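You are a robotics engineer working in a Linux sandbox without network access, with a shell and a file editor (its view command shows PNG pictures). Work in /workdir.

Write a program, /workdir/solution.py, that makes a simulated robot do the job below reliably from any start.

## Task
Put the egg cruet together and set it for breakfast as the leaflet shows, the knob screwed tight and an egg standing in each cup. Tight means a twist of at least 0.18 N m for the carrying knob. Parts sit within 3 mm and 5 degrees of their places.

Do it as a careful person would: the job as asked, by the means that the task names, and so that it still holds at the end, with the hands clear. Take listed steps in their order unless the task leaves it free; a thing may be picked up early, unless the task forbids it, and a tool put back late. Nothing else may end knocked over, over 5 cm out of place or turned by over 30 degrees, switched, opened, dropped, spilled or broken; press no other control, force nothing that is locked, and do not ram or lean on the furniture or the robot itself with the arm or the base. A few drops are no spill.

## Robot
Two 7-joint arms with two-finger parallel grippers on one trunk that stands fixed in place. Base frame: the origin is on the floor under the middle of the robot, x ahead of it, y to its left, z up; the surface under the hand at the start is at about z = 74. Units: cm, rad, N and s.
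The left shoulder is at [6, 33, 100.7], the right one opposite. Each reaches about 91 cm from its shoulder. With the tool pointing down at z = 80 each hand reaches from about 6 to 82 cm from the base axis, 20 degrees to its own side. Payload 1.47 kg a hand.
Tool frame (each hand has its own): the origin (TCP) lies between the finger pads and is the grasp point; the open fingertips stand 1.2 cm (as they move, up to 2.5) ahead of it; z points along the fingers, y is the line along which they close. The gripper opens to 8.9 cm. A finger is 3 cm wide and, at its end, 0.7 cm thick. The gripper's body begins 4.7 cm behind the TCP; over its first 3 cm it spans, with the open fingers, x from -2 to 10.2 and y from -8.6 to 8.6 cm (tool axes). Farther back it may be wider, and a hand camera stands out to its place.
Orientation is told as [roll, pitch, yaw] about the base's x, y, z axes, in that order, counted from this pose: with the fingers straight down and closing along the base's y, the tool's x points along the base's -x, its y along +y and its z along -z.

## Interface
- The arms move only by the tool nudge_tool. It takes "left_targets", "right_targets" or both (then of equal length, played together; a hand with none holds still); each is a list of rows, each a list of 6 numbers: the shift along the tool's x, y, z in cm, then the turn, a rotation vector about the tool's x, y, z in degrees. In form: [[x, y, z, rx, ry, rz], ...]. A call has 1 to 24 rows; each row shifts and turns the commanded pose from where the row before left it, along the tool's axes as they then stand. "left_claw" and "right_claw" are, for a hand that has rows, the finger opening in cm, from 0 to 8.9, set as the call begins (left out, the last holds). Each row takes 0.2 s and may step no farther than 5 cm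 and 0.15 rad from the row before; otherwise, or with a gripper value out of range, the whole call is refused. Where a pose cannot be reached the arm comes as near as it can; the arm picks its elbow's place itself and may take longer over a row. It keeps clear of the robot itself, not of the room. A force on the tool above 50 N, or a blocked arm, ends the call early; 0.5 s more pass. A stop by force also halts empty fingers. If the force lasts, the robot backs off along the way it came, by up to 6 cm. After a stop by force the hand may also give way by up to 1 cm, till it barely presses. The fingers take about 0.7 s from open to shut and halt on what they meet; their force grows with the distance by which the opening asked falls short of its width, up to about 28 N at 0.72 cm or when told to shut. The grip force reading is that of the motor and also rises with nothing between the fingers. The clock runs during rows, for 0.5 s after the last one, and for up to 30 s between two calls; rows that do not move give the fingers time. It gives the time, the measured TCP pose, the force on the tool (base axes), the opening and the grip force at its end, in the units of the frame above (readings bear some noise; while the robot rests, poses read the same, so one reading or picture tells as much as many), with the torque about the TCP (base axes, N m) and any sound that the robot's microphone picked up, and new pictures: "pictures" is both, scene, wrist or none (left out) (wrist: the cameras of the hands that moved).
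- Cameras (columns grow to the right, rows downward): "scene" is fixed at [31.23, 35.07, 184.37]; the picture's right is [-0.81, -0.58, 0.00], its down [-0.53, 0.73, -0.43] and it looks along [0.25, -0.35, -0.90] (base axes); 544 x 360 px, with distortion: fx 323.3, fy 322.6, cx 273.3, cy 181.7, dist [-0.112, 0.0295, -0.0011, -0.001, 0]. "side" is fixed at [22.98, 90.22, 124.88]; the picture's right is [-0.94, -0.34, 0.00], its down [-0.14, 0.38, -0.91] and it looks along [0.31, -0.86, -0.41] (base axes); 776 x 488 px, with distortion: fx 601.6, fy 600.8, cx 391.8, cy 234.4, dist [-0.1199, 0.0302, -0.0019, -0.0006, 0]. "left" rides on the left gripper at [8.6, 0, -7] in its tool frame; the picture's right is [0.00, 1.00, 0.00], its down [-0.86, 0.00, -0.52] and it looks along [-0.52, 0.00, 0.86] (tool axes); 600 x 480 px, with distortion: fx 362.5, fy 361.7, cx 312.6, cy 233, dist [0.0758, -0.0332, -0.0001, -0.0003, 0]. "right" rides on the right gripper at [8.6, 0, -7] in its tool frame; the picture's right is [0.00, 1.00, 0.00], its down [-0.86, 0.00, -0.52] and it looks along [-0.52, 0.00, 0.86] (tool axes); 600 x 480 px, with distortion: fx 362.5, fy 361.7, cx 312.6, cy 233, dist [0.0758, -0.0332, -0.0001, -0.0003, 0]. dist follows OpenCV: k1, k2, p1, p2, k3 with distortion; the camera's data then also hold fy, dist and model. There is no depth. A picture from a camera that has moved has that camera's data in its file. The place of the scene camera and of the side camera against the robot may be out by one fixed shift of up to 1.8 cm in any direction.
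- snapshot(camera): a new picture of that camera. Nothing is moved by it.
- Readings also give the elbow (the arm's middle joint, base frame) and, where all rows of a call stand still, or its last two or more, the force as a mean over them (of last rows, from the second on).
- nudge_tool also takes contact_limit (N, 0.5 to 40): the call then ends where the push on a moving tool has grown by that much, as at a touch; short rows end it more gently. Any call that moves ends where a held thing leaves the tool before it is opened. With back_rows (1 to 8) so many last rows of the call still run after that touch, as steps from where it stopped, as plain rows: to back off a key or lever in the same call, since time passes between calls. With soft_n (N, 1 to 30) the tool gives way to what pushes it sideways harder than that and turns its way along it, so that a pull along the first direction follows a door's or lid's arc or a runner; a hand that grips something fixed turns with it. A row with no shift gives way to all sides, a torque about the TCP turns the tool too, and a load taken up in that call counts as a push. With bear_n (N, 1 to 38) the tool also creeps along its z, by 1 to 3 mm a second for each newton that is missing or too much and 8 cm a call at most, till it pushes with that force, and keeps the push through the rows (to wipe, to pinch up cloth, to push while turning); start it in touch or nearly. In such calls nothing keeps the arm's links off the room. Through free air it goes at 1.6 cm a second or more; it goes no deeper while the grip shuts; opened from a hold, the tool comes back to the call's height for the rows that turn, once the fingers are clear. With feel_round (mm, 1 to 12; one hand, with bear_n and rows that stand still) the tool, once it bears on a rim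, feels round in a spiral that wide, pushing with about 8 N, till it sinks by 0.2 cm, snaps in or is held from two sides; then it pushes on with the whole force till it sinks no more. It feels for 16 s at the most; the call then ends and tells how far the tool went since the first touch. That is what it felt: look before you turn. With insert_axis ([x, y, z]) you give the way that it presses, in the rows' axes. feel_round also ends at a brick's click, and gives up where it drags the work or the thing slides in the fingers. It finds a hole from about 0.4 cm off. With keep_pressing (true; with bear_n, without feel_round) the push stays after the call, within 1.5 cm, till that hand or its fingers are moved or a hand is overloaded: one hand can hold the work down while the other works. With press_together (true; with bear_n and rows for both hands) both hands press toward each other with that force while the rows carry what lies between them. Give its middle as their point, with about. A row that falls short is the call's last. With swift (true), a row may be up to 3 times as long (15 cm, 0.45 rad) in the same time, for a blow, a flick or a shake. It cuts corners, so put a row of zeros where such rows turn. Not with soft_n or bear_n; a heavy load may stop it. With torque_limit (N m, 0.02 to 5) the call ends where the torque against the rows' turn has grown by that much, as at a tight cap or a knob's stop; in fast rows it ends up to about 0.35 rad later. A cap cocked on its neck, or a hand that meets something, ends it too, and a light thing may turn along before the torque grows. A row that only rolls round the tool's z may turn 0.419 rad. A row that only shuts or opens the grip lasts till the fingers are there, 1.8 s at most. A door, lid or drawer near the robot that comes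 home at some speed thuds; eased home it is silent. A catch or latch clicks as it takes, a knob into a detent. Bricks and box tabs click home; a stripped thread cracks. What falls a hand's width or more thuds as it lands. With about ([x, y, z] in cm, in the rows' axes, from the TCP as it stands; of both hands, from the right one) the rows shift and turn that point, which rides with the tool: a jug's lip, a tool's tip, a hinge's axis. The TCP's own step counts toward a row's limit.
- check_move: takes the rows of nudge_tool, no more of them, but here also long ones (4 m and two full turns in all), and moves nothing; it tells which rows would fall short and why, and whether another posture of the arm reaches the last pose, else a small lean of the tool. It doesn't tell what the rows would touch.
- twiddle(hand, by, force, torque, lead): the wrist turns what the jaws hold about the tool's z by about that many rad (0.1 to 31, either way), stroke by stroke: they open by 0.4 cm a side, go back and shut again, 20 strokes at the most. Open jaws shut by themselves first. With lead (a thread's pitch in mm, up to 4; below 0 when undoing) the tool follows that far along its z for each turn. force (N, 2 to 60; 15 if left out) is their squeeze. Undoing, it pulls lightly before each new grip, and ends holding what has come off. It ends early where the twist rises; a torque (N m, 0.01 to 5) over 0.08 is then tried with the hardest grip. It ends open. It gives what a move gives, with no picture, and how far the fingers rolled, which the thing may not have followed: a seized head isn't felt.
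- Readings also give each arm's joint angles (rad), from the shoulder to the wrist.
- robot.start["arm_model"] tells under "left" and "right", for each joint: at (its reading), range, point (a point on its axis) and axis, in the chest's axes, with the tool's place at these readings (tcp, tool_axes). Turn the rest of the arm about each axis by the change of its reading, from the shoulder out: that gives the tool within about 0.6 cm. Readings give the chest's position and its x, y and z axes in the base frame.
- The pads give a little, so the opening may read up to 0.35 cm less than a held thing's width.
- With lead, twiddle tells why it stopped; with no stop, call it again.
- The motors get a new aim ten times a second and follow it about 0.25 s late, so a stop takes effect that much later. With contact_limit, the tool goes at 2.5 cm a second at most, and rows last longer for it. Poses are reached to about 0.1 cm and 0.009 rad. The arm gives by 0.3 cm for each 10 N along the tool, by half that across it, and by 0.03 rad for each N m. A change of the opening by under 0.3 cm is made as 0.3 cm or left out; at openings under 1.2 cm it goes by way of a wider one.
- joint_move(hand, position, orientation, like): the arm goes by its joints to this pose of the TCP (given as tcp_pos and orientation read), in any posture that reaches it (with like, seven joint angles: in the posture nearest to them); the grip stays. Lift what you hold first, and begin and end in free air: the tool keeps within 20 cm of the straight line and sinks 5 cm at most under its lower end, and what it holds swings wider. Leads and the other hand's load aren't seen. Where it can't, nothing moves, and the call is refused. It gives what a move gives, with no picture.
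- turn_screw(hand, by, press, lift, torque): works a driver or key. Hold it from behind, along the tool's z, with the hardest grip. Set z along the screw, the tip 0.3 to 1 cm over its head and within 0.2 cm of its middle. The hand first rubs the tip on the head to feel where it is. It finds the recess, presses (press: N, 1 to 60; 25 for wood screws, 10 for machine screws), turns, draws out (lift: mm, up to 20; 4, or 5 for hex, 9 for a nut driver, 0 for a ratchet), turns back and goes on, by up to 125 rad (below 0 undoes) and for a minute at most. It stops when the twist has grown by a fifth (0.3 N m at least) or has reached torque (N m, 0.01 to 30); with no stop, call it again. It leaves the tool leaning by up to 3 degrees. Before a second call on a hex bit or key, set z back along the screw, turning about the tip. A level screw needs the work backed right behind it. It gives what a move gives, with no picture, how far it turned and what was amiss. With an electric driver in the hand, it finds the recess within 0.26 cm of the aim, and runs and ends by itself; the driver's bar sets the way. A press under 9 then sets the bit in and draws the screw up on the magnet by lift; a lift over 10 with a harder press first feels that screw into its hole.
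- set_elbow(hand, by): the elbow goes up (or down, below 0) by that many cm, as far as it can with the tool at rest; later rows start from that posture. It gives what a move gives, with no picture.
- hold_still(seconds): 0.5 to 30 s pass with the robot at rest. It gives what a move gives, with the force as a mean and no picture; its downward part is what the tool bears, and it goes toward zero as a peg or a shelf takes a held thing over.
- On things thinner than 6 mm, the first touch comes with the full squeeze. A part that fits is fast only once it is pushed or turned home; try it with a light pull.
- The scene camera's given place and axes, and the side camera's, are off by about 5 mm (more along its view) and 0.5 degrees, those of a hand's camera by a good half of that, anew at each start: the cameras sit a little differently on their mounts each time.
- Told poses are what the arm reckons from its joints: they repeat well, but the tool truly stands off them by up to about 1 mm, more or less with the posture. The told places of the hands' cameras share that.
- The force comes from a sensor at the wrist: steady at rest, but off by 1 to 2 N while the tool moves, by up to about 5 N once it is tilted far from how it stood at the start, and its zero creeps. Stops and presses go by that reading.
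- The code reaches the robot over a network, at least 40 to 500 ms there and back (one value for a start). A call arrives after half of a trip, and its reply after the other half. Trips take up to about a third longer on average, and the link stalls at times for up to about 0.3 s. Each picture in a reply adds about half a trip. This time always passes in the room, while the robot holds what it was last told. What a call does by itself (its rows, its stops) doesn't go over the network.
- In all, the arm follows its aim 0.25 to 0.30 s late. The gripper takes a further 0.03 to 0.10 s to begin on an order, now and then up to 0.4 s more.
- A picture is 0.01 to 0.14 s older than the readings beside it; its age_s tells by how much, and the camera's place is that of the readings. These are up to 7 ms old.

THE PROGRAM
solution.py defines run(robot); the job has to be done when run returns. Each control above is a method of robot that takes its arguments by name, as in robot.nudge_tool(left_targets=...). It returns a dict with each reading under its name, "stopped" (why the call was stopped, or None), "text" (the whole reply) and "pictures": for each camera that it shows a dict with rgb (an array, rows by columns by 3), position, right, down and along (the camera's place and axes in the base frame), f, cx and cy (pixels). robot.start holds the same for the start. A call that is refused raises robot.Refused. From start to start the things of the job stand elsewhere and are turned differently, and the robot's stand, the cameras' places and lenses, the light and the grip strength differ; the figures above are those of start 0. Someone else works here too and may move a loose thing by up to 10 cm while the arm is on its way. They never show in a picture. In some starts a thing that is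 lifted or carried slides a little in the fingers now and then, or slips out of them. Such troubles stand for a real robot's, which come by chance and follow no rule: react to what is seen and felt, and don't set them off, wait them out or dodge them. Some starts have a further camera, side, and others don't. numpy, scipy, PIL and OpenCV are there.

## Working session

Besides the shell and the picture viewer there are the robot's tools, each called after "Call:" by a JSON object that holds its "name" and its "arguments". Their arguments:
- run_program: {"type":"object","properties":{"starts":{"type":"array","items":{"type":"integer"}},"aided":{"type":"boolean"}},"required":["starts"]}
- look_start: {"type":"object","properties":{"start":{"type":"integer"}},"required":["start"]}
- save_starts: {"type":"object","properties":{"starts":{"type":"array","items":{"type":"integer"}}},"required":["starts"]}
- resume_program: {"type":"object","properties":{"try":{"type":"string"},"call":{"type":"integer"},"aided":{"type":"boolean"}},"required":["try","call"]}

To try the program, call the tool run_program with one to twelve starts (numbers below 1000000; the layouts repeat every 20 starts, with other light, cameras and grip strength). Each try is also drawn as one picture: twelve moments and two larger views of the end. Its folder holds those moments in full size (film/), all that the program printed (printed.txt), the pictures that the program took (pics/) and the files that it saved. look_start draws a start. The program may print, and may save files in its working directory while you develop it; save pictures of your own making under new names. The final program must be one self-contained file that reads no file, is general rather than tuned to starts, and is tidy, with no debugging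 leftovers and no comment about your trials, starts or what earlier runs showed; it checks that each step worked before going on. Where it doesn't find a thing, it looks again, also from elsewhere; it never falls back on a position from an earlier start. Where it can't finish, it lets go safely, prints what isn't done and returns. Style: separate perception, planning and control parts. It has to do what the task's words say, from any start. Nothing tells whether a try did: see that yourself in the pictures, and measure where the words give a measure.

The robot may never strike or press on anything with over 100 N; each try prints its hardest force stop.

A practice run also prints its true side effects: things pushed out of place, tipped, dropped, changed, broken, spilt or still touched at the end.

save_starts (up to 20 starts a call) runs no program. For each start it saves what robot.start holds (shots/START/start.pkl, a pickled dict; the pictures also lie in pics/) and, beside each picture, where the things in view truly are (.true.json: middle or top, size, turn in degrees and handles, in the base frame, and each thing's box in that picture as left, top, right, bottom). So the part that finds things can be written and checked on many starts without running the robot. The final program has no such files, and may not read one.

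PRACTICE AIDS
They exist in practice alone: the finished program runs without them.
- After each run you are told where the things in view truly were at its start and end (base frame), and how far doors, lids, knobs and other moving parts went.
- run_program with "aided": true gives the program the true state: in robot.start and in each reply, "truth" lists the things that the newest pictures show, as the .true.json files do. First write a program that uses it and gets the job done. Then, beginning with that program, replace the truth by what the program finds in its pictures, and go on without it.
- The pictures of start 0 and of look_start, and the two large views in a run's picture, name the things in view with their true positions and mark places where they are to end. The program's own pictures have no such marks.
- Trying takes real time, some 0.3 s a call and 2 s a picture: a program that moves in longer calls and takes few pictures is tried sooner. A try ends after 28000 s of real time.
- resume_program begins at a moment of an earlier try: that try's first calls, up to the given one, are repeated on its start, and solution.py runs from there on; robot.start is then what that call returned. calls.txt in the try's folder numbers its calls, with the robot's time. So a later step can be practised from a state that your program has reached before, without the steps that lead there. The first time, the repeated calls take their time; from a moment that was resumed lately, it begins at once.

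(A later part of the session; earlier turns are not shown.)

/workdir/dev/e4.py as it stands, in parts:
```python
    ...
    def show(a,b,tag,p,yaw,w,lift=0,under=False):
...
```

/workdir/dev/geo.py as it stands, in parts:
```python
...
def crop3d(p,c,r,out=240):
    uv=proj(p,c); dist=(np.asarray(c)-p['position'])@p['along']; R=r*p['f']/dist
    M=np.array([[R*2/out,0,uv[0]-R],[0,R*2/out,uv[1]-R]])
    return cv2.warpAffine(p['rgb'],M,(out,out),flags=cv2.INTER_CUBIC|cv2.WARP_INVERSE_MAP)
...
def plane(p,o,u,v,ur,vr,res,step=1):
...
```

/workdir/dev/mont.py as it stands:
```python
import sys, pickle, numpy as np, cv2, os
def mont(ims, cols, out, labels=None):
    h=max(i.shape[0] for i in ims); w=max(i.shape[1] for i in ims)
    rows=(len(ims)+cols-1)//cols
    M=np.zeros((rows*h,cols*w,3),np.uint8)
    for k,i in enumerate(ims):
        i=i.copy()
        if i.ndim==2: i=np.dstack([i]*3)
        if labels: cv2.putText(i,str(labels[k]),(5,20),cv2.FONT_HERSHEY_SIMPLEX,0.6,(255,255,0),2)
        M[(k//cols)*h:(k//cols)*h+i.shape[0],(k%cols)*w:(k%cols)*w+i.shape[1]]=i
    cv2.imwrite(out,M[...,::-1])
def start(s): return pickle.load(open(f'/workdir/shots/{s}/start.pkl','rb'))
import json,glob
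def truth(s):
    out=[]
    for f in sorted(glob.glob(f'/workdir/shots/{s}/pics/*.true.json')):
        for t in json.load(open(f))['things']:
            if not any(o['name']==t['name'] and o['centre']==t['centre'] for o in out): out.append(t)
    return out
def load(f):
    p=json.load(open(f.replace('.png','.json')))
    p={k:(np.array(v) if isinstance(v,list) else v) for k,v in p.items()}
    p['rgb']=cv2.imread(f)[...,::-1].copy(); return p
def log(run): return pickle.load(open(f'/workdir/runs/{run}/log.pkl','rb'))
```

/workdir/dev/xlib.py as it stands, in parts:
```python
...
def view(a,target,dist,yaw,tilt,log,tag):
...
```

View /workdir/tmp/m2.png

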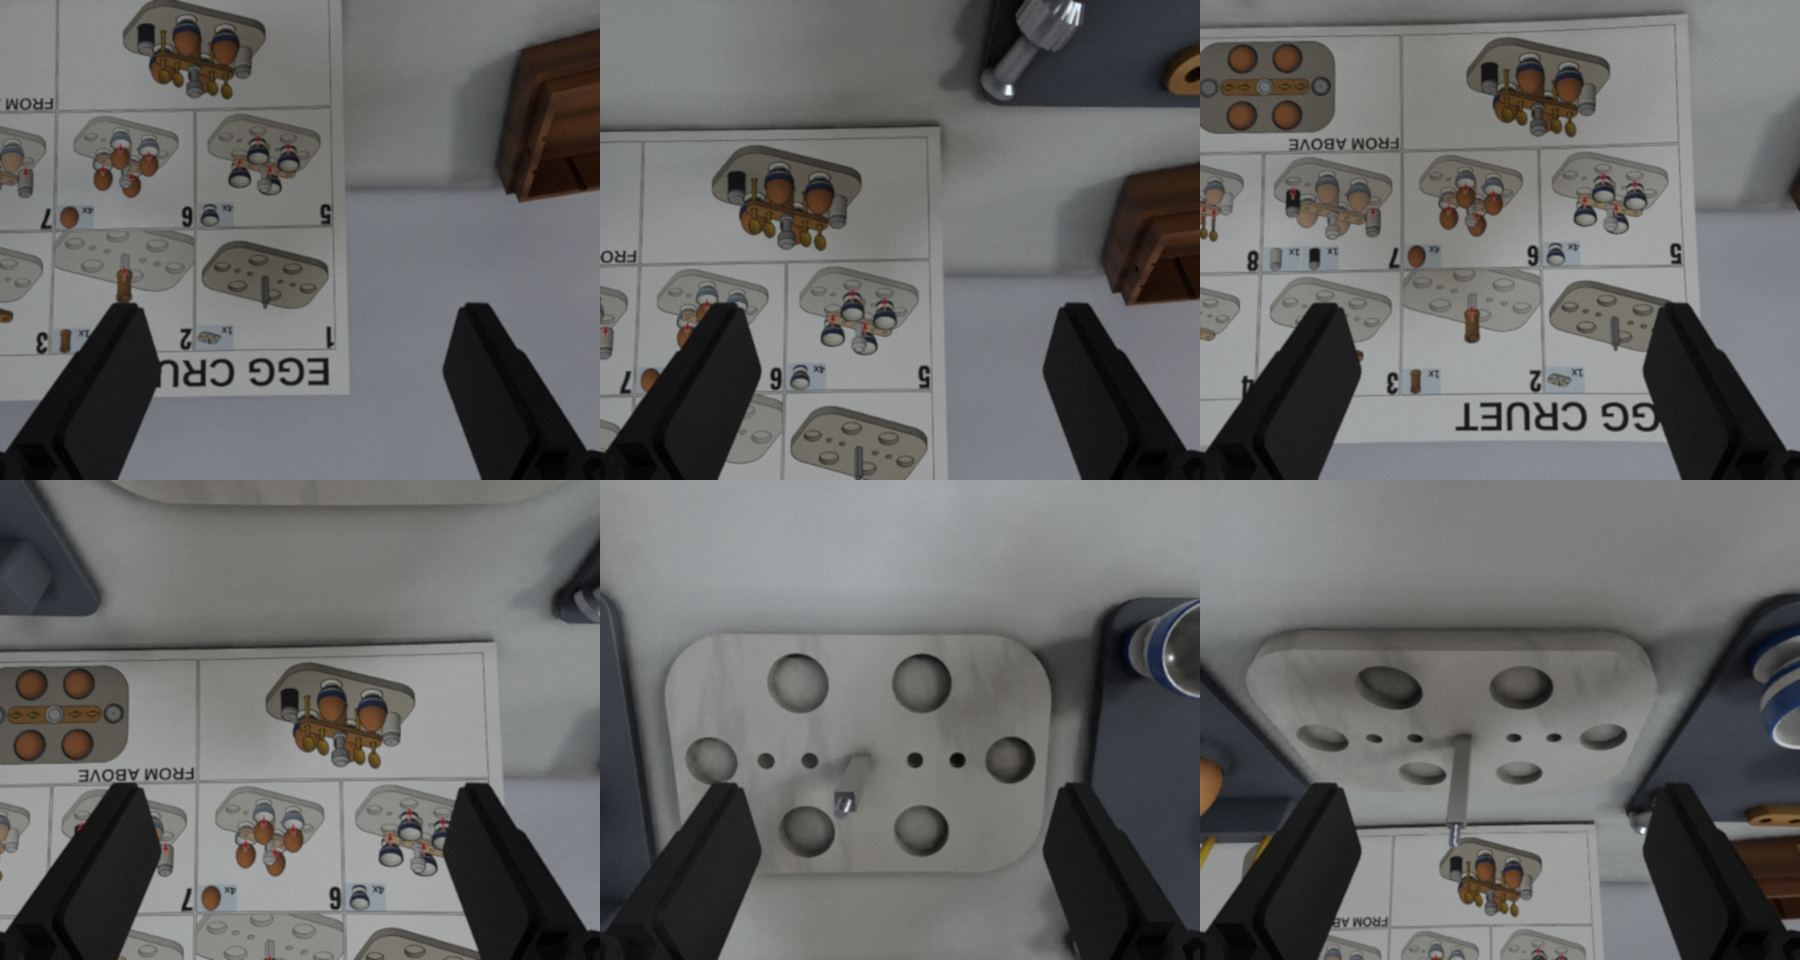

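```bash
cd /workdir/dev; cat > t6.py <<'E'
from mont import *; from geo import *
import numpy as np
L={p['tag']:p for p in log('005_start2')}
# knob: triangulate by eye from three views
ims=[]
for t in ('knob1','knob2','knob3'):
    ims.append(crop3d(L[t],np.array([67.5,18.3,76.0]),4,600))
p=load('/workdir/runs/002_start0/pics/010_left.png')
ims.append(plane(p,[63.35,2.5,75.72],[0,1,0],[0,0,1],(-3,3),(-1,9),1/60))
L4=log('004_start2')
for q in L4:
    if q['tag'] in('c1','c3') and q['hand']=='left': 
        d=np.array(q['position'])-[58.46,-2.6,0]; d[2]=0; d/=np.linalg.norm(d); print(q['tag'],q['position'])
        ims.append(plane(q,[58.46,-2.6,75.72],[-d[1],d[0],0],[0,0,1],(-3,3),(-1,9),1/60))
mont(ims,3,'/workdir/tmp/m.png')
E
python t6.py
```

```text
c1 [ 60.37  -3.25 102.59]
c3 [ 58.59  -3.89 103.61]
```

View /workdir/tmp/m.png

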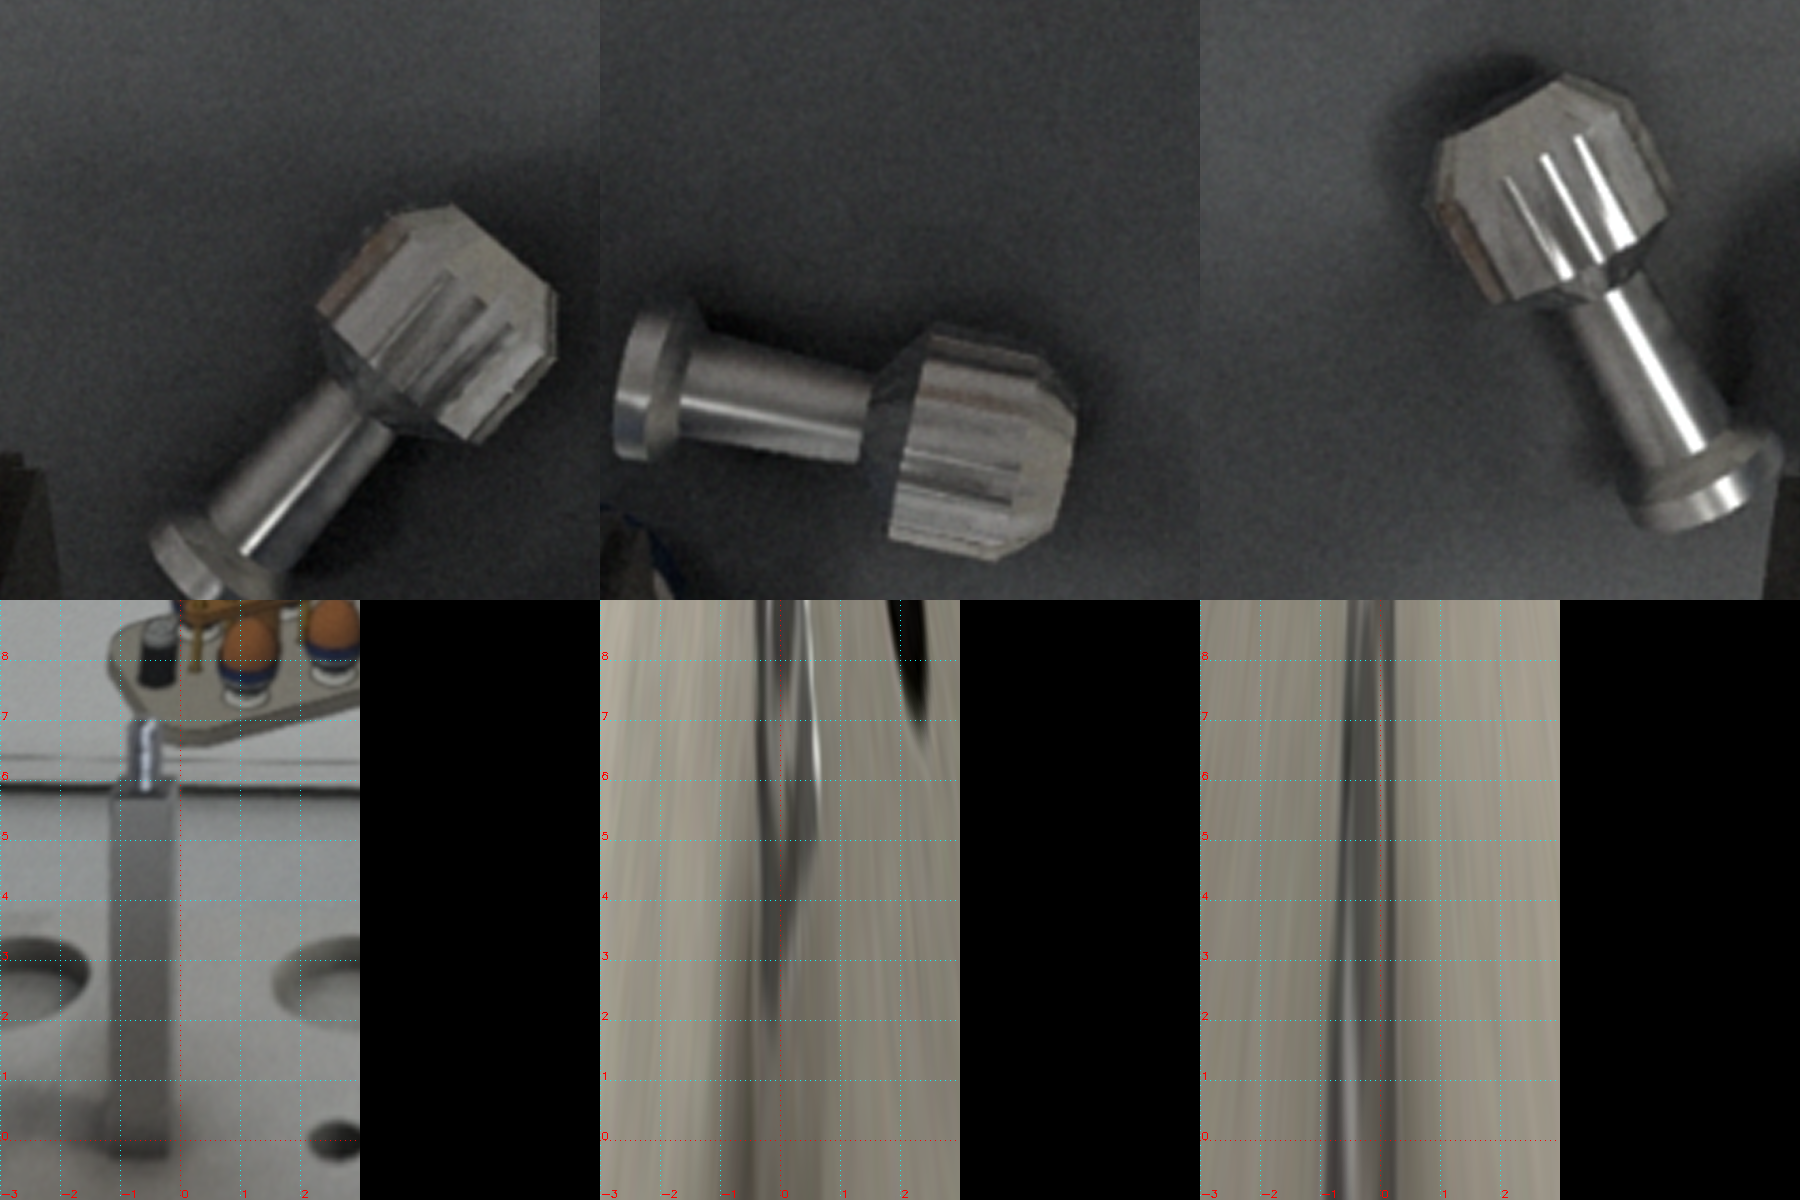

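```bash
mkdir -p /workdir/src; cd /workdir/src
cat > 00_head.py <<'E'
"""Assemble the egg cruet as its leaflet shows and set it for breakfast.

The file has five sections: geometry, the models of the things, perception, planning and
control; the job at the end ties them together. Lengths are in cm, poses are 4 x 4 matrices.
"""
from dataclasses import dataclass, field
from functools import cached_property

import cv2
import numpy as np
from scipy.spatial.transform import Rotation

E
cat > 10_geometry.py <<'E'
# ======================================================================================
# Geometry
# ======================================================================================

X, Y, Z = np.eye(3)


def unit(vectors):
    vectors = np.asarray(vectors, float)
    return vectors / np.maximum(np.linalg.norm(vectors, axis=-1, keepdims=True), 1e-9)


def frame(rotation=np.eye(3), origin=(0, 0, 0)):
    """Poses from rotations and origins, which broadcast against each other."""
    rotation, origin = np.asarray(rotation, float), np.asarray(origin, float)
    pose = np.zeros(np.broadcast_shapes(rotation.shape[:-2], origin.shape[:-1]) + (4, 4))
    pose[..., :3, :3], pose[..., :3, 3], pose[..., 3, 3] = rotation, origin, 1
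    return pose


def shift(x=0.0, y=0.0, z=0.0):
    return frame(origin=np.stack(np.broadcast_arrays(x, y, z), -1))


def turn(axis, degrees):
    return frame(Rotation.from_rotvec(np.multiply.outer(np.radians(degrees), axis)).as_matrix())


def inverse(pose):
    rotation = np.swapaxes(pose[..., :3, :3], -1, -2)
    return frame(rotation, -(rotation @ pose[..., :3, 3:])[..., 0])


def place(pose, points):
    """Points given in the pose's frame, expressed in the frame around it."""
    points = np.asarray(points, float)
    if points.ndim == 1:
        return pose[..., :3, :3] @ points + pose[..., :3, 3]
    return points @ np.swapaxes(pose[..., :3, :3], -1, -2) + pose[..., None, :3, 3]


def products(first, second):
    """Every pose of the first set followed by every pose of the second."""
    return (np.reshape(first, (-1, 1, 4, 4)) @ np.reshape(second, (1, -1, 4, 4))).reshape(-1, 4, 4)


def moved(pose, step, pivot):
    """The pose after a shift step[:3] and a turn step[3:] about the pivot."""
    change = Rotation.from_rotvec(step[3:]).as_matrix()
    return frame(change, pivot + step[:3] - change @ pivot) @ pose


def rotation_between(first, second):
    """The rotation vector that takes the first pose's axes to the second's."""
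    change = second[..., :3, :3] @ np.swapaxes(first[..., :3, :3], -1, -2)
    return Rotation.from_matrix(change).as_rotvec()


def angle(first, second):
    return np.degrees(np.arccos(np.clip((unit(first) * unit(second)).sum(-1), -1, 1)))


def swing(source, target):
    """The smallest turn that takes one direction to another."""
    return turn(unit(np.cross(source, target) + 1e-9 * Y), angle(source, target))


def span(reach, step):
    """Values from -reach to reach that include zero."""
    count = int(round(reach / step))
    return step * np.arange(-count, count + 1)


def lattice(xs, ys, zs=(0.0,)):
    return np.stack(np.meshgrid(xs, ys, zs, indexing="ij"), -1).reshape(-1, 3)


@dataclass
class Solid:
    """A box with rounded upright edges; a cylinder is a box that is all rounding."""
    pose: np.ndarray
    half: np.ndarray
    rounding: float = 0.0

    def at(self, pose):
        return Solid(pose @ self.pose, self.half, self.rounding)

    def distance(self, points):
        local = np.abs((points - self.pose[:3, 3]) @ self.pose[:3, :3]) - self.half
        x, y, z = local[..., 0] + self.rounding, local[..., 1] + self.rounding, local[..., 2]
        side = np.hypot(np.maximum(x, 0), np.maximum(y, 0)) + np.minimum(np.maximum(x, y), 0) - self.rounding
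        return np.hypot(np.maximum(side, 0), np.maximum(z, 0)) + np.minimum(np.maximum(side, z), 0)

    def corners(self):
        rim = rounded_outline(self.half[0], self.half[1], self.rounding, step=99, arc_points=4)[0]
        return place(self.pose, np.concatenate([rim + self.half[2] * Z, rim - self.half[2] * Z]))


def box(xs, ys, zs, rounding=0.0):
    limits = np.array([xs, ys, zs], float)
    return Solid(frame(origin=limits.mean(1)), np.abs(limits[:, 1] - limits[:, 0]) / 2, rounding)


def cylinder(radius, zs, x=0.0, y=0.0):
    return box((x - radius, x + radius), (y - radius, y + radius), zs, radius)


def rounded_outline(half_x, half_y, rounding, step, arc_points=None):
    """Points and outward normals round a rectangle with rounded corners."""
    inner = np.array([half_x - rounding, half_y - rounding, 0])
    if arc_points is None:
        arc_points = int(round(rounding * np.pi / 2 / step))
    points, normals = [], []
    for quarter in range(4):
        bearings = (quarter + (np.arange(arc_points) + 0.5) / max(arc_points, 1)) * np.pi / 2
        arc = np.stack([np.cos(bearings), np.sin(bearings), 0 * bearings], -1)
        side = np.round(turn(Z, 90 * quarter)[:3, 0])
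        along = np.cross(Z, side)
        count = int(round(2 * abs(inner @ along) / step))
        fractions = (2 * np.arange(count) + 1) / max(count, 1) - 1
        points += [inner * (side + np.outer(fractions, along)) + rounding * side,
                   inner * (side + along) + rounding * arc]
        normals += [np.tile(side, (count, 1)), arc]
    return np.concatenate(points), np.concatenate(normals)


E
cat > 20_shapes.py <<'E'
# ======================================================================================
# Models: what the things look like and the room they take
# ======================================================================================
# A shape tells, for eyes given in its own frame, the edges that a camera sees there:
# points, tangents and which of them show.


class Lathe:
    """A turned shape: a profile of (radius, height) points and the rings that show on it."""

    def __init__(self, profile, rings=(), step=0.3):
        self.profile = np.array(profile, float)
        samples, normals = [], []
        for start, end in zip(self.profile, self.profile[1:]):
            count = max(1, int(round(np.linalg.norm(end - start) / step)))
            samples += [start + (end - start) * (k + 0.5) / count for k in range(count)]
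            normals += [unit([end[1] - start[1], start[0] - end[0]])] * count
        self.samples, self.normals = np.array(samples), np.array(normals)
        circles = [rounded_outline(radius, radius, radius, step) for radius, _ in rings]
        self.ring_points = np.concatenate([np.zeros((0, 3))] + [c[0] + r[1] * Z for c, r in zip(circles, rings)])
        self.ring_tangents = np.cross(Z, np.concatenate([np.zeros((0, 3))] + [c[1] for c in circles]))

    def radius(self, heights):
        return np.interp(heights, self.profile[:, 1], self.profile[:, 0], left=0, right=0)

    def edges(self, eyes):
        (radius, height), (outward, upward) = np.tile(self.samples.T, 2), np.tile(self.normals.T, 2)
        cosine = (radius - upward * (eyes[:, 2:] - height) / np.maximum(outward, 1e-3)) \
            / np.maximum(np.hypot(eyes[:, :1], eyes[:, 1:2]), 1e-3)
        bearing = np.arctan2(eyes[:, 1:2], eyes[:, :1]) \
            + np.repeat([1, -1], len(self.samples)) * np.arccos(np.clip(cosine, -1, 1))
        radial = np.stack([np.cos(bearing), np.sin(bearing), 0 * bearing], -1)
        points = radial * radius[:, None] + np.outer(height, Z)
        tangents = unit(np.cross(radial * outward[:, None] + np.outer(upward, Z), eyes[:, None] - points))
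        repeat = (len(eyes), 1, 1)
        points = np.concatenate([points, np.tile(self.ring_points, repeat)], 1)
        tangents = np.concatenate([tangents, np.tile(self.ring_tangents, repeat)], 1)
        exists = np.concatenate([np.abs(cosine) < 1, np.ones((len(eyes), len(self.ring_points)), bool)], 1)
        return points, tangents, exists & ~self.hides(points, eyes)

    def hides(self, points, eyes):
        steps = np.array([0.1, 0.25, 0.5, 0.8, 1.2, 1.7, 2.3, 3.0, 3.8, 4.7])
        probes = points + steps[:, None, None, None] * unit(eyes[:, None] - points)
        return (np.hypot(probes[..., 0], probes[..., 1]) < self.radius(probes[..., 2]) - 0.02).any(0)


class Ovoid:
    """A smooth egg shape on the z axis; taper narrows its top, flatness squashes it along y."""

    def __init__(self, radius, bottom, top, taper=0.0, flatness=1.0, count=48):
        latitude = np.linspace(-np.pi / 2, np.pi / 2, 91)
        self.centre = Z * (bottom + top) / 2
        self.radii = radius * np.cos(latitude) * (1 - taper * np.sin(latitude))
        self.heights = (top - bottom) / 2 * np.sin(latitude)
        self.slopes = np.arctan2(-np.gradient(self.radii), np.gradient(self.heights))
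        self.scale = np.array([1, flatness, 1])
        self.bearings = np.linspace(0, 2 * np.pi, count, endpoint=False)[:, None]

    def edges(self, eyes):
        eyes = ((eyes - self.centre) / self.scale)[:, None]
        ahead = unit(eyes)
        across = unit(np.cross(ahead, Z) + 1e-6 * X)
        sideways = np.cos(self.bearings) * across + np.sin(self.bearings) * np.cross(ahead, across)
        normals = sideways
        for _ in range(3):
            slopes = np.arcsin(np.clip(normals[..., 2:], -1, 1))
            points = unit(normals * [1, 1, 0]) * np.interp(slopes, self.slopes, self.radii) \
                + Z * np.interp(slopes, self.slopes, self.heights)
            lean = (sideways * points).sum(-1) / (ahead * (eyes - points)).sum(-1)
            normals = unit(sideways + lean[..., None] * ahead)
        tangents = unit(np.cross(normals, eyes - points) * self.scale)
        return points * self.scale + self.centre, tangents, np.ones(points.shape[:2], bool)


class Slab:
    """A flat piece between two heights. Outlines are (x, y, half_x, half_y, rounding)."""

    def __init__(self, bottom, top, outlines=(), holes=(), step=0.3):
        pieces = []
        for outline, is_hole in [(o, False) for o in outlines] + [(h, True) for h in holes]:
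            points, normals = rounded_outline(*outline[2:], step)
            for height, face in ((top, Z), (bottom, -Z)):
                faces = np.tile(face, (len(points), 1))
                pieces.append((points + [*outline[:2], height], np.cross(Z, normals),
                               faces, faces if is_hole else normals))
        self.points, self.tangents, self.faces, self.walls = map(np.concatenate, zip(*pieces))

    def edges(self, eyes):
        sight = eyes[:, None] - self.points
        shows = ((sight * self.faces).sum(-1) > 0) | ((sight * self.walls).sum(-1) > 0)
        repeat = (len(eyes), 1, 1)
        return np.tile(self.points, repeat), np.tile(self.tangents, repeat), shows


E
cd /workdir/dev; python - <<'E'
from mont import *; from geo import *
L={p['tag']:p for p in log('005_start2')}
p=L['col_a']; print({k:v for k,v in p.items() if k not in('rgb','read')}); print(p['read'])
ims=[L[t]['rgb'][60:400,130:470] for t in ('col_a','col_c','cup_a','cup_c','pep_a','pep_c','spoon_a','spoon_b','bar_a','bar_b')]
mont(ims,5,'/workdir/tmp/m.png')
E
```

```text
{'position': array([ 48.04, -11.01,  97.14]), 'right': array([-1.    , -0.005 , -0.0017]), 'down': array([-0.0019,  0.0375,  0.9993]), 'along': array([-0.0049,  0.9993, -0.0376]), 'f': 362.5, 'cx': 312.6, 'cy': 233.0, 'fy': 361.7, 'dist': array([ 0.0758, -0.0332, -0.0001, -0.0003,  0.    ]), 'model': 'radial', 'age_s': 0.033, 'tag': 'col_a', 'hand': 'right'}
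{'stopped': None, 'text': 'clock: 20.7\nleft_tcp_pos: [48.03, 8.11, 99.96]\nleft_orientation: [-0.002, 0.0, -1.569]\nleft_force: [0.1, 0.2, -0.2]\nleft_ft_torque: [-0.04, 0.03, -0.01]\nleft_gripper_width: 2.35\nleft_grip_force: 28.2\nleft_joint angles: [0.396, 0.044, 0.141, 1.895, -0.005, 1.204, 2.112]\nleft_elbow: [11.71, 29.8, 129.71]\nright_tcp_pos: [48.02, -0.42, 100.51]\nright_orientation: [0.0, -0.991, 1.574]\nright_force: [0.6, 0.3, -0.2]\nright_ft_torque: [0.06, 0.03, 0.11]\nright_gripper_width: 8.89\nright_grip_force: 0.1\nright_joint angles: [0.311, -0.002, 0.056, 2.19, 1.234, 0.976, 1.168]\nright_elbow: [10.8, -31.1, 130.0]\nchest position: [-0.0, 0.0, 100.71]\nchest axes: [[1.0, 0.0, 0.0], [0.0, 1.0, 0.0], [0.0, 0.0, 1.0]]', 'clock': 20.7, 'left_tcp_pos': [48.03, 8.11, 99.96], 'left_orientation': [-0.002, 0.0, -1.569], 'left_force': [0.1, 0.2, -0.2], 'left_ft_torque': [-0.04, 0.03, -0.01], 'left_gripper_width': 2.35, 'left_grip_force': 28.2, 'left_joint angles': [0.396, 0.044, 0.141, 1.895, -0.005, 1.204, 2.112], 'left_elbow': [11.71, 29.8, 129.71], 'right_tcp_pos': [48.02, -0.42, 100.51], 'right_orientation': [0.0, -0.991, 1.574], 'right_force': [0.6, 0.3, -0.2], 'right_ft_torque': [0.06, 0.03, 0.11], 'right_gripper_width': 8.89, 'right_grip_force': 0.1, 'right_joint angles': [0.311, -0.002, 0.056, 2.19, 1.234, 0.976, 1.168], 'right_elbow': [10.8, -31.1, 130.0], 'chest position': [-0.0, 0.0, 100.71], 'chest axes': [[1.0, 0.0, 0.0], [0.0, 1.0, 0.0], [0.0, 0.0, 1.0]]}
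```

View /workdir/tmp/m.png

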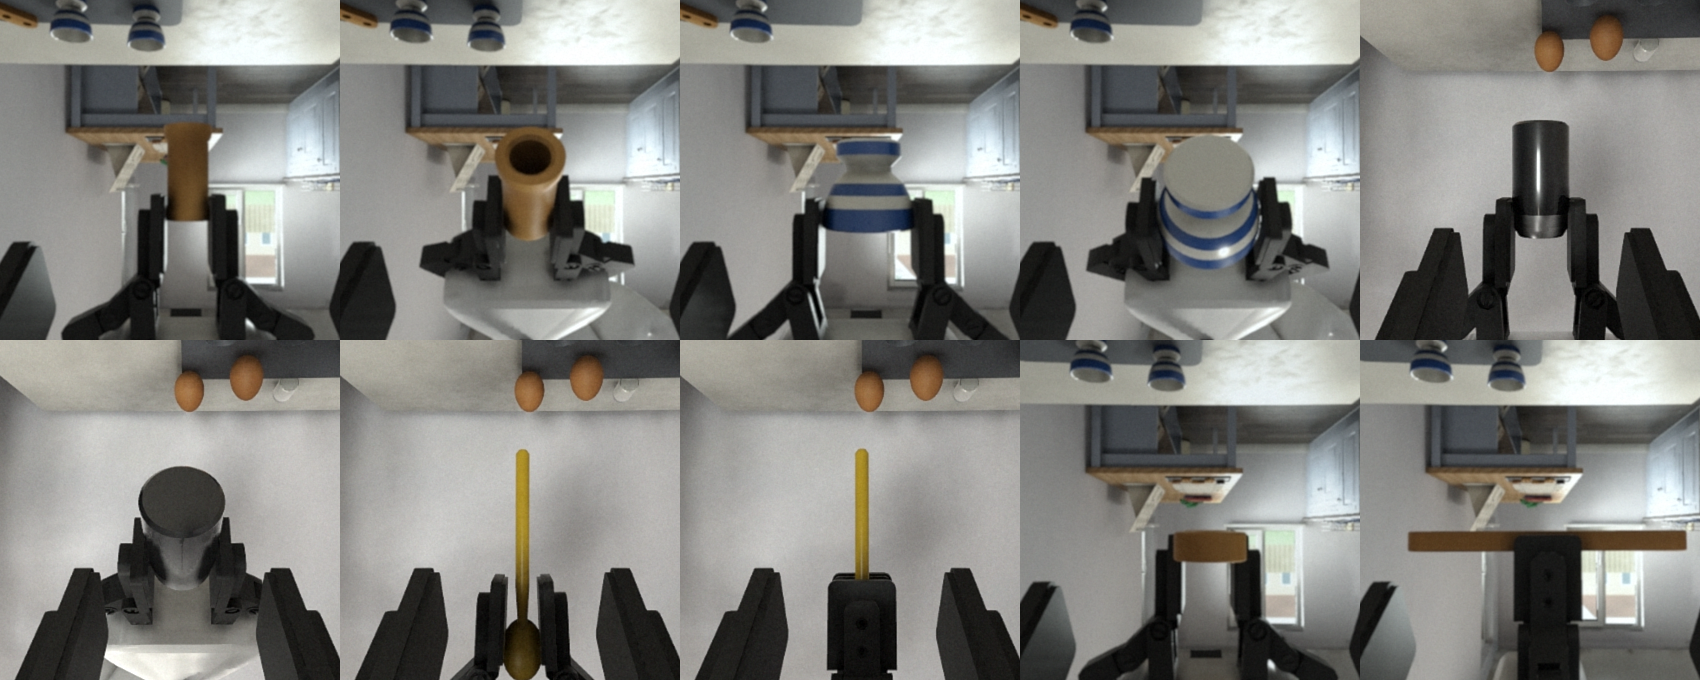

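```bash
cd /workdir/src
cat > 30_view.py <<'E'
# ======================================================================================
# Perception
# ======================================================================================

DIRECTIONS = 8
PAINTS = ("shell", "wood", "blue", "yellow", "white", "black", "grey", "tray", "brown")


def ramp(values, low, high):
    return np.clip((values - low) / (high - low), 0, 1)


class View:
    """An undistorted picture, the pose of its camera and what is known to block its sight."""

    def __init__(self, picture, mount=np.eye(4)):
        axes = np.column_stack([picture["right"], picture["down"], picture["along"]])
        self.told = frame(Rotation.from_matrix(axes).as_matrix(), picture["position"])
        self.pose = self.told @ mount
        self.focal = np.array([picture["f"], picture.get("fy", picture["f"])])
        self.centre = np.array([picture["cx"], picture["cy"]])
        lens = np.array([[self.focal[0], 0, self.centre[0]], [0, self.focal[1], self.centre[1]], [0, 0, 1]])
        raw = np.asarray(picture["rgb"], np.float32)
        self.size = np.array(raw.shape[1::-1])
        maps = cv2.initUndistortRectifyMap(lens, np.array(picture.get("dist", np.zeros(5))), None, lens,
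                                           tuple(self.size), cv2.CV_32FC1)
        self.image = cv2.GaussianBlur(cv2.remap(raw, *maps, cv2.INTER_CUBIC, borderMode=cv2.BORDER_REPLICATE),
                                      (0, 0), 0.8)
        inside = np.all([(m > 3) & (m < limit - 4) for m, limit in zip(maps, self.size)], 0)
        inside[[0, -1]] = inside[:, [0, -1]] = False
        self.open_depth = np.where(inside, 1e3, -1e3).astype(np.float32)

    @property
    def eye(self):
        return self.pose[:3, 3]

    def project(self, points):
        """Pixels and depths of world points."""
        local = (points - self.eye) @ self.pose[:3, :3]
        depth = np.maximum(local[..., 2], 1e-3)
        return local[..., :2] / depth[..., None] * self.focal + self.centre, depth

    def pixel_size(self, point):
        return np.linalg.norm(point - self.eye) / self.focal[0]

    def lookup(self, image, pixels):
        columns, rows = np.moveaxis(np.clip(np.rint(pixels), 0, self.size - 1).astype(int), -1, 0)
        return image[rows, columns]

    def covered_by(self, solids):
        """The depth up to which each pixel sees freely, with these solids in the way as well."""
        depths = self.open_depth.copy()
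        outlines = [self.project(solid.corners()) for solid in solids]
        for pixels, depth in sorted(outlines, key=lambda o: -o[1].mean()):
            if (depth > 1).sum() > 3:
                hull = cv2.convexHull(np.rint(pixels[depth > 1]).astype(np.int32))
                cv2.fillConvexPoly(depths, hull, float(depth.mean()))
        return np.minimum(depths, self.open_depth)

    def find_edges(self, pixels, normals, reach):
        """For each pixel, the offset along its normal to the likeliest edge, and that edge's contrast."""
        offsets = np.arange(-reach - 1, reach + 1.01, 0.5)
        line = pixels[:, None] + offsets[:, None] * normals[:, None]
        aside = normals[:, None, ::-1] * [1.5, -1.5]
        profile = sum(cv2.remap(self.image, (line + k * aside).astype(np.float32), None, cv2.INTER_LINEAR,
                                borderMode=cv2.BORDER_REPLICATE) for k in (-1, 0, 1)) / 3
        contrast = np.linalg.norm(profile[:, 2:] - profile[:, :-2], axis=2) / np.sqrt(3)
        before, middle, after = contrast[:, :-2], contrast[:, 1:-1], contrast[:, 2:]
        offsets = offsets[2:-2]
        merit = np.sqrt(middle) * np.exp(-0.7 * (offsets / reach) ** 2) * (middle >= before) * (middle > after)
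        rows, best = np.arange(len(pixels)), merit.argmax(1)
        before, middle, after = before[rows, best], middle[rows, best], after[rows, best]
        between = np.clip(0.25 * (before - after) / np.minimum(before - 2 * middle + after, -1e-6), -0.5, 0.5)
        return offsets[best] + between, middle * (merit.max(1) > 0)


E
cd /workdir/dev; cat > lib.py <<'E'
import glob as _g, os as _o
for _f in sorted(_g.glob('/workdir/src/*.py')): exec(compile(open(_f).read(),_f,'exec'))
from mont import mont, start, truth, load, log
np.set_printoptions(suppress=True,linewidth=200,precision=3)
def crop(v,c,r,out=300,pts=(),cols=((255,0,0),(0,255,0),(0,255,255))):
    uv,d=v.project(np.array(c,float)); R=r*v.focal[0]/d; k=R*2/out
    M=np.array([[k,0,uv[0]-R],[0,k,uv[1]-R]])
    im=np.clip(cv2.warpAffine(v.image,M,(out,out),flags=cv2.INTER_CUBIC|cv2.WARP_INVERSE_MAP),0,255).astype(np.uint8)
    for P,col in zip(pts,cols):
        for q in (v.project(P)[0]-(uv-R))/k:
            if 0<=q[0]<out-2 and 0<=q[1]<out-2: im[int(q[1]+.5):int(q[1]+.5)+2,int(q[0]+.5):int(q[0]+.5)+2]=col
    return im
def outline(shapes,pose,v):
    out=[]
    for s in shapes:
        P,T,ok=s.edges(place(inverse(pose),v.eye)[None]); out.append(place(pose,P[0][ok[0]]))
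    return np.concatenate(out)
E
python t3.py 2>&1 | head -24
```

```text
004_start2 [58.451 -2.615 75.787 -0.006] [4.725 3.615 1.756 9.045 1.505 3.213 5.829 0.484] rms 0.367 
  L [ 0.116 -0.35   0.386] [-0.445 -0.18   0.501] R [-0.276 -0.095 -0.189] [-0.148 -0.095  0.285] [0. 0.]
[[ 0.06  0.11 -0.4   0.02  0.11 -0.25  0.12  0.12 -0.18 -0.21  0.31 -0.35]
 [-0.02  0.    0.2  -0.27 -0.26  0.1   0.14  0.17  0.48  0.31 -0.23  0.41]
 [-0.51 -0.1   0.46 -0.04 -0.02  0.61 -0.74  0.06  0.16  0.09 -0.19 -0.35]]
004_start0 [63.317  2.533 75.921 -0.036] [4.735 3.609 1.758 9.044 1.512 3.212 5.817 0.488] rms 1.002 
  L [ 0.535 -0.056 -0.116] [-0.422 -0.418  2.18 ] R [-0.103  0.239 -0.349] [0.393 0.52  1.76 ] [0. 0.]
[[ 0.19  0.75 -0.16 -0.13  1.8  -0.21 -0.15  0.31 -0.78 -0.76  0.78 -1.59]
 [-0.26 -0.47  0.02 -1.13 -0.15 -0.76  0.07  0.36  0.37  0.66  0.78  0.32]
 [ 0.09  0.89 -0.01  1.39  0.37  0.45 -0.76 -0.51  0.48  0.05 -0.28  0.39]]
004_start10 [58.479 12.587 75.748  0.019] [4.714 3.61  1.753 9.032 1.504 3.209 5.821 0.484] rms 0.561 
  L [-0.034 -0.183  0.015] [ 0.036  0.01  -1.275] R [ 0.256 -0.073 -0.609] [-0.074 -0.282 -1.021] [0. 0.]
[[ 0.38  0.37  0.08  0.56  0.24  0.9  -0.23 -0.15 -0.36 -0.46 -0.23 -1.41]
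 [ 0.13  0.06 -0.06 -0.53  0.4  -0.44  0.1   0.07 -0.23 -0.55  0.28 -0.81]
 [-0.85 -0.48 -0.17 -0.56 -0.75 -0.15 -0.06  0.32  0.6   0.27  0.3   0.23]]
004_start11 [58.416  7.538 75.709  0.027] [4.695 3.586 1.737 8.978 1.486 3.187 5.787 0.475] rms 1.427 
  L [-0.618 -0.339 -0.174] [-0.428  1.337 -1.921] R [-0.314  0.055  0.151] [-0.33   0.621 -1.896] [0. 0.]
[[-0.21 -0.82  0.1  -0.17 -2.12 -2.76  0.12  0.04  0.15  0.41  0.68  1.37]
 [ 0.01 -0.51  0.11  1.66 -2.92 -0.08 -0.05 -0.18 -0.14  0.57 -0.83  0.05]
 [-1.61 -1.11 -1.03 -0.83  0.44 -0.72  0.71  0.61  0.39  1.08  0.61  0.94]]
004_start2 [58.435 -2.612 75.796 -0.006] [4.765 3.645 1.771 9.12  1.517 3.241 5.879 0.489] rms 0.367 
  L [ 0.112 -0.355  0.466] [-0.452 -0.17   0.474] R [-0.276 -0.096 -0.261] [-0.148 -0.099  0.264] [-0.012 -0.006]
004_start0 [63.311  2.534 75.924 -0.036] [4.746 3.618 1.762 9.065 1.516 3.22  5.831 0.489] rms 1.001 
  L [ 0.54  -0.062 -0.214] [-0.433 -0.426  2.174] R [-0.099  0.243 -0.289] [0.402 0.512 1.756] [ 0.001 -0.005]
```

```bash
cd /workdir/src
python - <<'E'
s=open('30_view.py').read()
s=s.replace('''    def find_edges(self''','''    @cached_property
    def grain(self):
        """Per pixel, the direction across the edge as a doubled-angle phasor as long as the contrast."""
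        dx, dy = (cv2.Sobel(self.image, cv2.CV_32F, *order, scale=1 / 8) for order in ((1, 0), (0, 1)))
        real, imaginary = (cv2.blur(cv2.transform(part, np.full((1, 3), 1 / 3)), (3, 3))
                           for part in (dx * dx - dy * dy, 2 * dx * dy))
        return (real + 1j * imaginary) / np.maximum(np.hypot(real, imaginary), 1e-6) ** 0.5

    def find_edges(self''')
s=s.replace('''        return offsets[best] + between, middle * (merit.max(1) > 0)
''','''        found = offsets[best] + between
        grain = self.lookup(self.grain, pixels + found[:, None] * normals)
        agreement = np.cos(np.angle(grain) - 2 * np.arctan2(normals[:, 1], normals[:, 0]))
        return found, middle ** 2 / (middle ** 2 + 6) * ramp(agreement, 0.3, 0.85) * (merit.max(1) > 0)
''').replace("and that edge's contrast.","and how surely it is one.")
open('30_view.py','w').write(s)
E
cat > 32_fit.py <<'E'
@dataclass
class Trace:
    """A model's visible edge points in one view, set against the edges of the picture."""
    points: np.ndarray
    normals: np.ndarray
    gradients: np.ndarray
    offsets: np.ndarray
    lengths: np.ndarray
    sureness: np.ndarray
    in_sight: float

    def pose_jacobian(self, pivot):
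        return np.hstack([self.gradients, np.cross(self.points - pivot, self.gradients)])


def trace(model, pose, view, free_depth, reach, drift=(0, 0)):
    points, tangents, shows = (part[0] for part in model.edges(place(inverse(pose), view.eye)[None]))
    points, tangents = place(pose, points[shows]), tangents[shows] @ pose[:3, :3].T
    pixels, depth = view.project(points)
    clear = (depth > 1) & (depth < view.lookup(free_depth, pixels) + 0.5)
    if clear.sum() < 8:
        return None
    points, tangents, pixels, depth = points[clear], tangents[clear], pixels[clear], depth[clear]
    along = view.project(points + 0.01 * tangents)[0] - pixels
    normals = unit(along[:, ::-1] * [1, -1])
    gradients = np.column_stack([normals * view.focal, -((pixels - view.centre) * normals).sum(1)])
    offsets, sureness = view.find_edges(pixels + drift, normals, reach)
    lengths = np.minimum(np.linalg.norm(along, axis=1) * depth / (0.01 * view.focal[0]), 1)
    return Trace(points, normals, gradients / depth[:, None] @ view.pose[:3, :3].T,
                 offsets, lengths, sureness, clear.mean())


def robust_step(jacobian, offsets, weights, prior, excess, reach):
    """Least squares that gives up on stray edges; prior is an information matrix, excess the way from its mean."""
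    step = np.zeros(jacobian.shape[1])
    for scale in np.geomspace(reach, max(0.3 * reach, 0.9), 5):
        trust = 0.5 * weights / (1 + ((offsets - jacobian @ step) / scale) ** 2) ** 2
        step = np.linalg.solve(jacobian.T @ (jacobian * trust[:, None]) + prior,
                               jacobian.T @ (trust * offsets) - prior @ excess)
    return step


E
cd /workdir/dev; cat > t7.py <<'E'
from lib import *
class M:
    def __init__(s,shapes): s.shapes=shapes
    def edges(s,e): return [np.concatenate(p,1) for p in zip(*[x.edges(e) for x in s.shapes])]
def mnt(t,r): return frame(Rotation.from_rotvec(np.radians(r)).as_matrix(),t)
MT={'left':mnt([.116,-.35,.386],[-.445,-.18,.501]),'right':mnt([-.276,-.095,-.189],[-.148,-.095,.285])}
L={p['tag']:p for p in log('005_start2')}
def V(t): return View(L[t],MT[L[t]['hand']])
def shapefit(make,par,sig,items,name,reaches=(8,5,3,2,2,2),slack=1.5):
    # items: list of [pose,[views]]
    par=np.array(par,float); p0=par.copy(); n=len(par); nv=sum(len(v) for _,v in items); N=n+6*len(items)+2*nv
    ex=np.zeros(N); dr=np.zeros((nv,2))
    for it,reach in enumerate(reaches):
        m=make(par); Js=[];rs=[];ws=[]; k=0
        for i,(pose,views) in enumerate(items):
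            for v in views:
                fd=np.full_like(v.open_depth,1e3); t=trace(m,pose,v,fd,reach,dr[k]); J=np.zeros((len(t.points),N)); eye=place(inverse(pose),v.eye)[None]
                P,_,ok=m.edges(eye)
                for j in range(n):
                    q=par.copy(); q[j]+=1e-4; P2=make(q).edges(eye)[0]
                    if P2.shape==P.shape: J[:,j]=(((P2-P)[ok]@pose[:3,:3].T)*t.gradients).sum(1)/1e-4
                J[:,n+6*i:n+6*i+6]=t.pose_jacobian(pose[:3,3]); J[:,n+6*len(items)+2*k:][:,:2]=t.normals; k+=1
                Js.append(J);rs.append(t.offsets);ws.append(t.sureness*t.lengths)
        s=np.r_[np.array(sig)*(1 if it>1 else .01),np.tile([1,1,1,.1,.1,.1],len(items)),np.full(2*nv,slack)]
        J=np.concatenate(Js);r=np.concatenate(rs);w=np.concatenate(ws)
        d=robust_step(J,r,w,np.diag(1/s**2),ex,reach); ex+=d; par+=d[:n]; dr+=d[n+6*len(items):].reshape(-1,2)
        for i,itm in enumerate(items): itm[0]=moved(itm[0],d[n+6*i:n+6*i+6],itm[0][:3,3])
    e=r-J@d; print(name,par.round(3),'support',(w*np.exp(-e**2/2)).sum()/len(w),'drift',np.abs(dr).max().round(1))
    for pose,_ in items: print('   ',pose[:3,3],pose[:3,2])
    return make(par)
def toolpose(t,h): r=L[t]['read']; return frame(Rotation.from_euler('xyz',r[h+'_orientation']).as_matrix()@np.diag([-1,1,-1]),r[h+'_tcp_pos'])
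def held(t,h,d): return toolpose(t,h)@shift(z=d)@turn(Y,180)
if __name__=='__main__':
    ims=[]
    def show(m,items,h,r):
        for pose,views in items:
            for v in views: ims.append(crop(v,place(pose,[0,0,h]),r,300,[outline(m.shapes,pose,v)]))
    mk=lambda p:M([Lathe([(p[0],0),(p[0],p[1]),(p[2],p[3]),(p[2],p[4]-p[3]),(p[0],p[4]-p[1]),(p[0],p[4])],[(p[0],0),(p[0],p[4]),(p[5],p[4]),(p[5],0)],.25)])
    it=[[shift(52.2,20.8,74.9),[V('col_pre')]],[shift(52.2,20.8,74.9),[V('col_held0')]],[held('col_a','left',6.1),[V('col_held'),V('col_a')]],[held('col_c','left',6.1),[V('col_c')]]]
    m=shapefit(mk,[1.2,.4,1.05,.9,4.9,.8],[.01,.2,.1,.3,.05,.1],it,'col'); show(m,it,2.4,3.5)
    mk=lambda p:M([Lathe([(p[0],0),(p[0],p[1]),(p[2],p[3]),(p[2]+.05,p[4]),(p[5],2.3),(p[6],2.9),(p[7],3.6),(p[8],p[9])],[(p[0],0),(p[0],p[10]),(np.interp(p[11],[2.3,2.9],p[5:7]),p[11]),(np.interp(p[12],[2.9,3.6],p[6:8]),p[12]),(np.interp(p[13],[3.6,p[9]],p[7:9]),p[13]),(p[8],p[9])],.25)])
    it=[[shift(52.8,34.5,74.9),[V('cup_pre')]],[shift(52.8,34.5,74.9),[V('cup_held0')]],[held('cup_a','left',5.3),[V('cup_held'),V('cup_a')]],[held('cup_c','left',5.3),[V('cup_c')]]]
    m=shapefit(mk,[1.65,.85,1.15,1.3,1.6,1.8,2.15,2.38,2.45,4.4,.8,2.3,2.9,3.6],[.1,.2,.1,.2,.2,.1,.1,.1,.01,.05,.2,.2,.2,.2],it,'cup'); show(m,it,2.2,3.5)
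    mk=lambda p:M([Lathe([(p[0],0),(p[0],p[1]),(p[2],p[1]+.03),(p[2],p[3]),(p[4],p[5])],[(p[0],0),(p[0],p[1]),(p[4],p[5])],.25)])
    it=[[shift(64.1,-19.3,74.9),[V('pep_pre')]],[shift(64.1,-19.3,74.9),[V('pep_held0')]],[held('pep_a','right',6.3),[V('pep_held'),V('pep_a')]],[held('pep_c','right',6.3),[V('pep_c')]]]
    m=shapefit(mk,[1.45,4.45,1.37,5.4,1.1,5.6],[.01,.2,.1,.2,.2,.05],it,'pep'); show(m,it,2.8,3.8)
    mk=lambda p:M([Lathe([(p[0],0),(p[0],p[1]),(p[2],p[3]),(p[4],p[5]),(p[6],p[7]),(p[6],p[8]),(p[9],p[10])],[(p[0],0),(p[6],p[7]),(p[9],p[10])],.25)])
    it=[[shift(65.0,20.0,75.95)@turn(Z,-45)@turn(Y,84),[V('knob1'),V('knob2'),V('knob3')]]]
    from geo import hit
    a=hit(L['knob1'],[274,325],75.95); b=hit(L['knob1'],[358,225],76.5); print(a,b); it[0][0]=frame(swing(Z,b-a)[:3,:3],a)
    m=shapefit(mk,[1.05,.4,.72,.8,.6,3.2,1.42,3.85,5.3,.9,5.9],[.2]*11,it,'knob',(10,8,5,3,3,2,2),3); show(m,it,3,4)
    mont(ims,6,'/workdir/tmp/m.png')
E
python t7.py
```

```text
col [1.204 0.514 1.077 1.007 4.909 0.814] support 0.5880839851607981 drift 1.2
    [52.274 20.874 75.451] [-0.002  0.016  1.   ]
    [52.177 20.484 74.621] [ 0.003 -0.036  0.999]
    [48.062  8.009 93.917] [ 0.001 -0.007  1.   ]
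    [48.028  1.077 95.963] [0.005 0.871 0.491]
cup [1.725 0.758 1.143 1.217 1.569 1.872 2.183 2.362 2.45  4.398 0.672 2.188 2.74  3.375] support 0.5877269561711859 drift 1.0
    [52.741 34.368 74.67 ] [-0.034  0.018  0.999]
    [52.779 34.311 74.936] [-0.     0.003  1.   ]
    [48.031  7.779 94.769] [0.    0.003 1.   ]
    [48.054  2.387 96.435] [-0.015  0.871  0.492]
pep [1.446 4.535 1.378 5.256 1.142 5.599] support 0.5443303338511937 drift 0.5
    [ 64.05  -19.36   74.819] [-0.008 -0.006  1.   ]
    [ 64.073 -19.358  74.908] [-0.01  -0.002  1.   ]
    [48.029 -8.029 93.804] [-0.016 -0.003  1.   ]
    [48.089 -1.602 96.025] [ 0.003 -0.858  0.514]
[63.711 19.616 75.95 ] [68.403 15.739 76.5  ]
knob [1.021 0.346 0.644 0.698 0.514 3.088 1.396 3.737 5.18  0.856 5.815] support 0.5759974191783239 drift 2.6
    [64.02  19.376 75.768] [ 0.749 -0.657  0.087]
```

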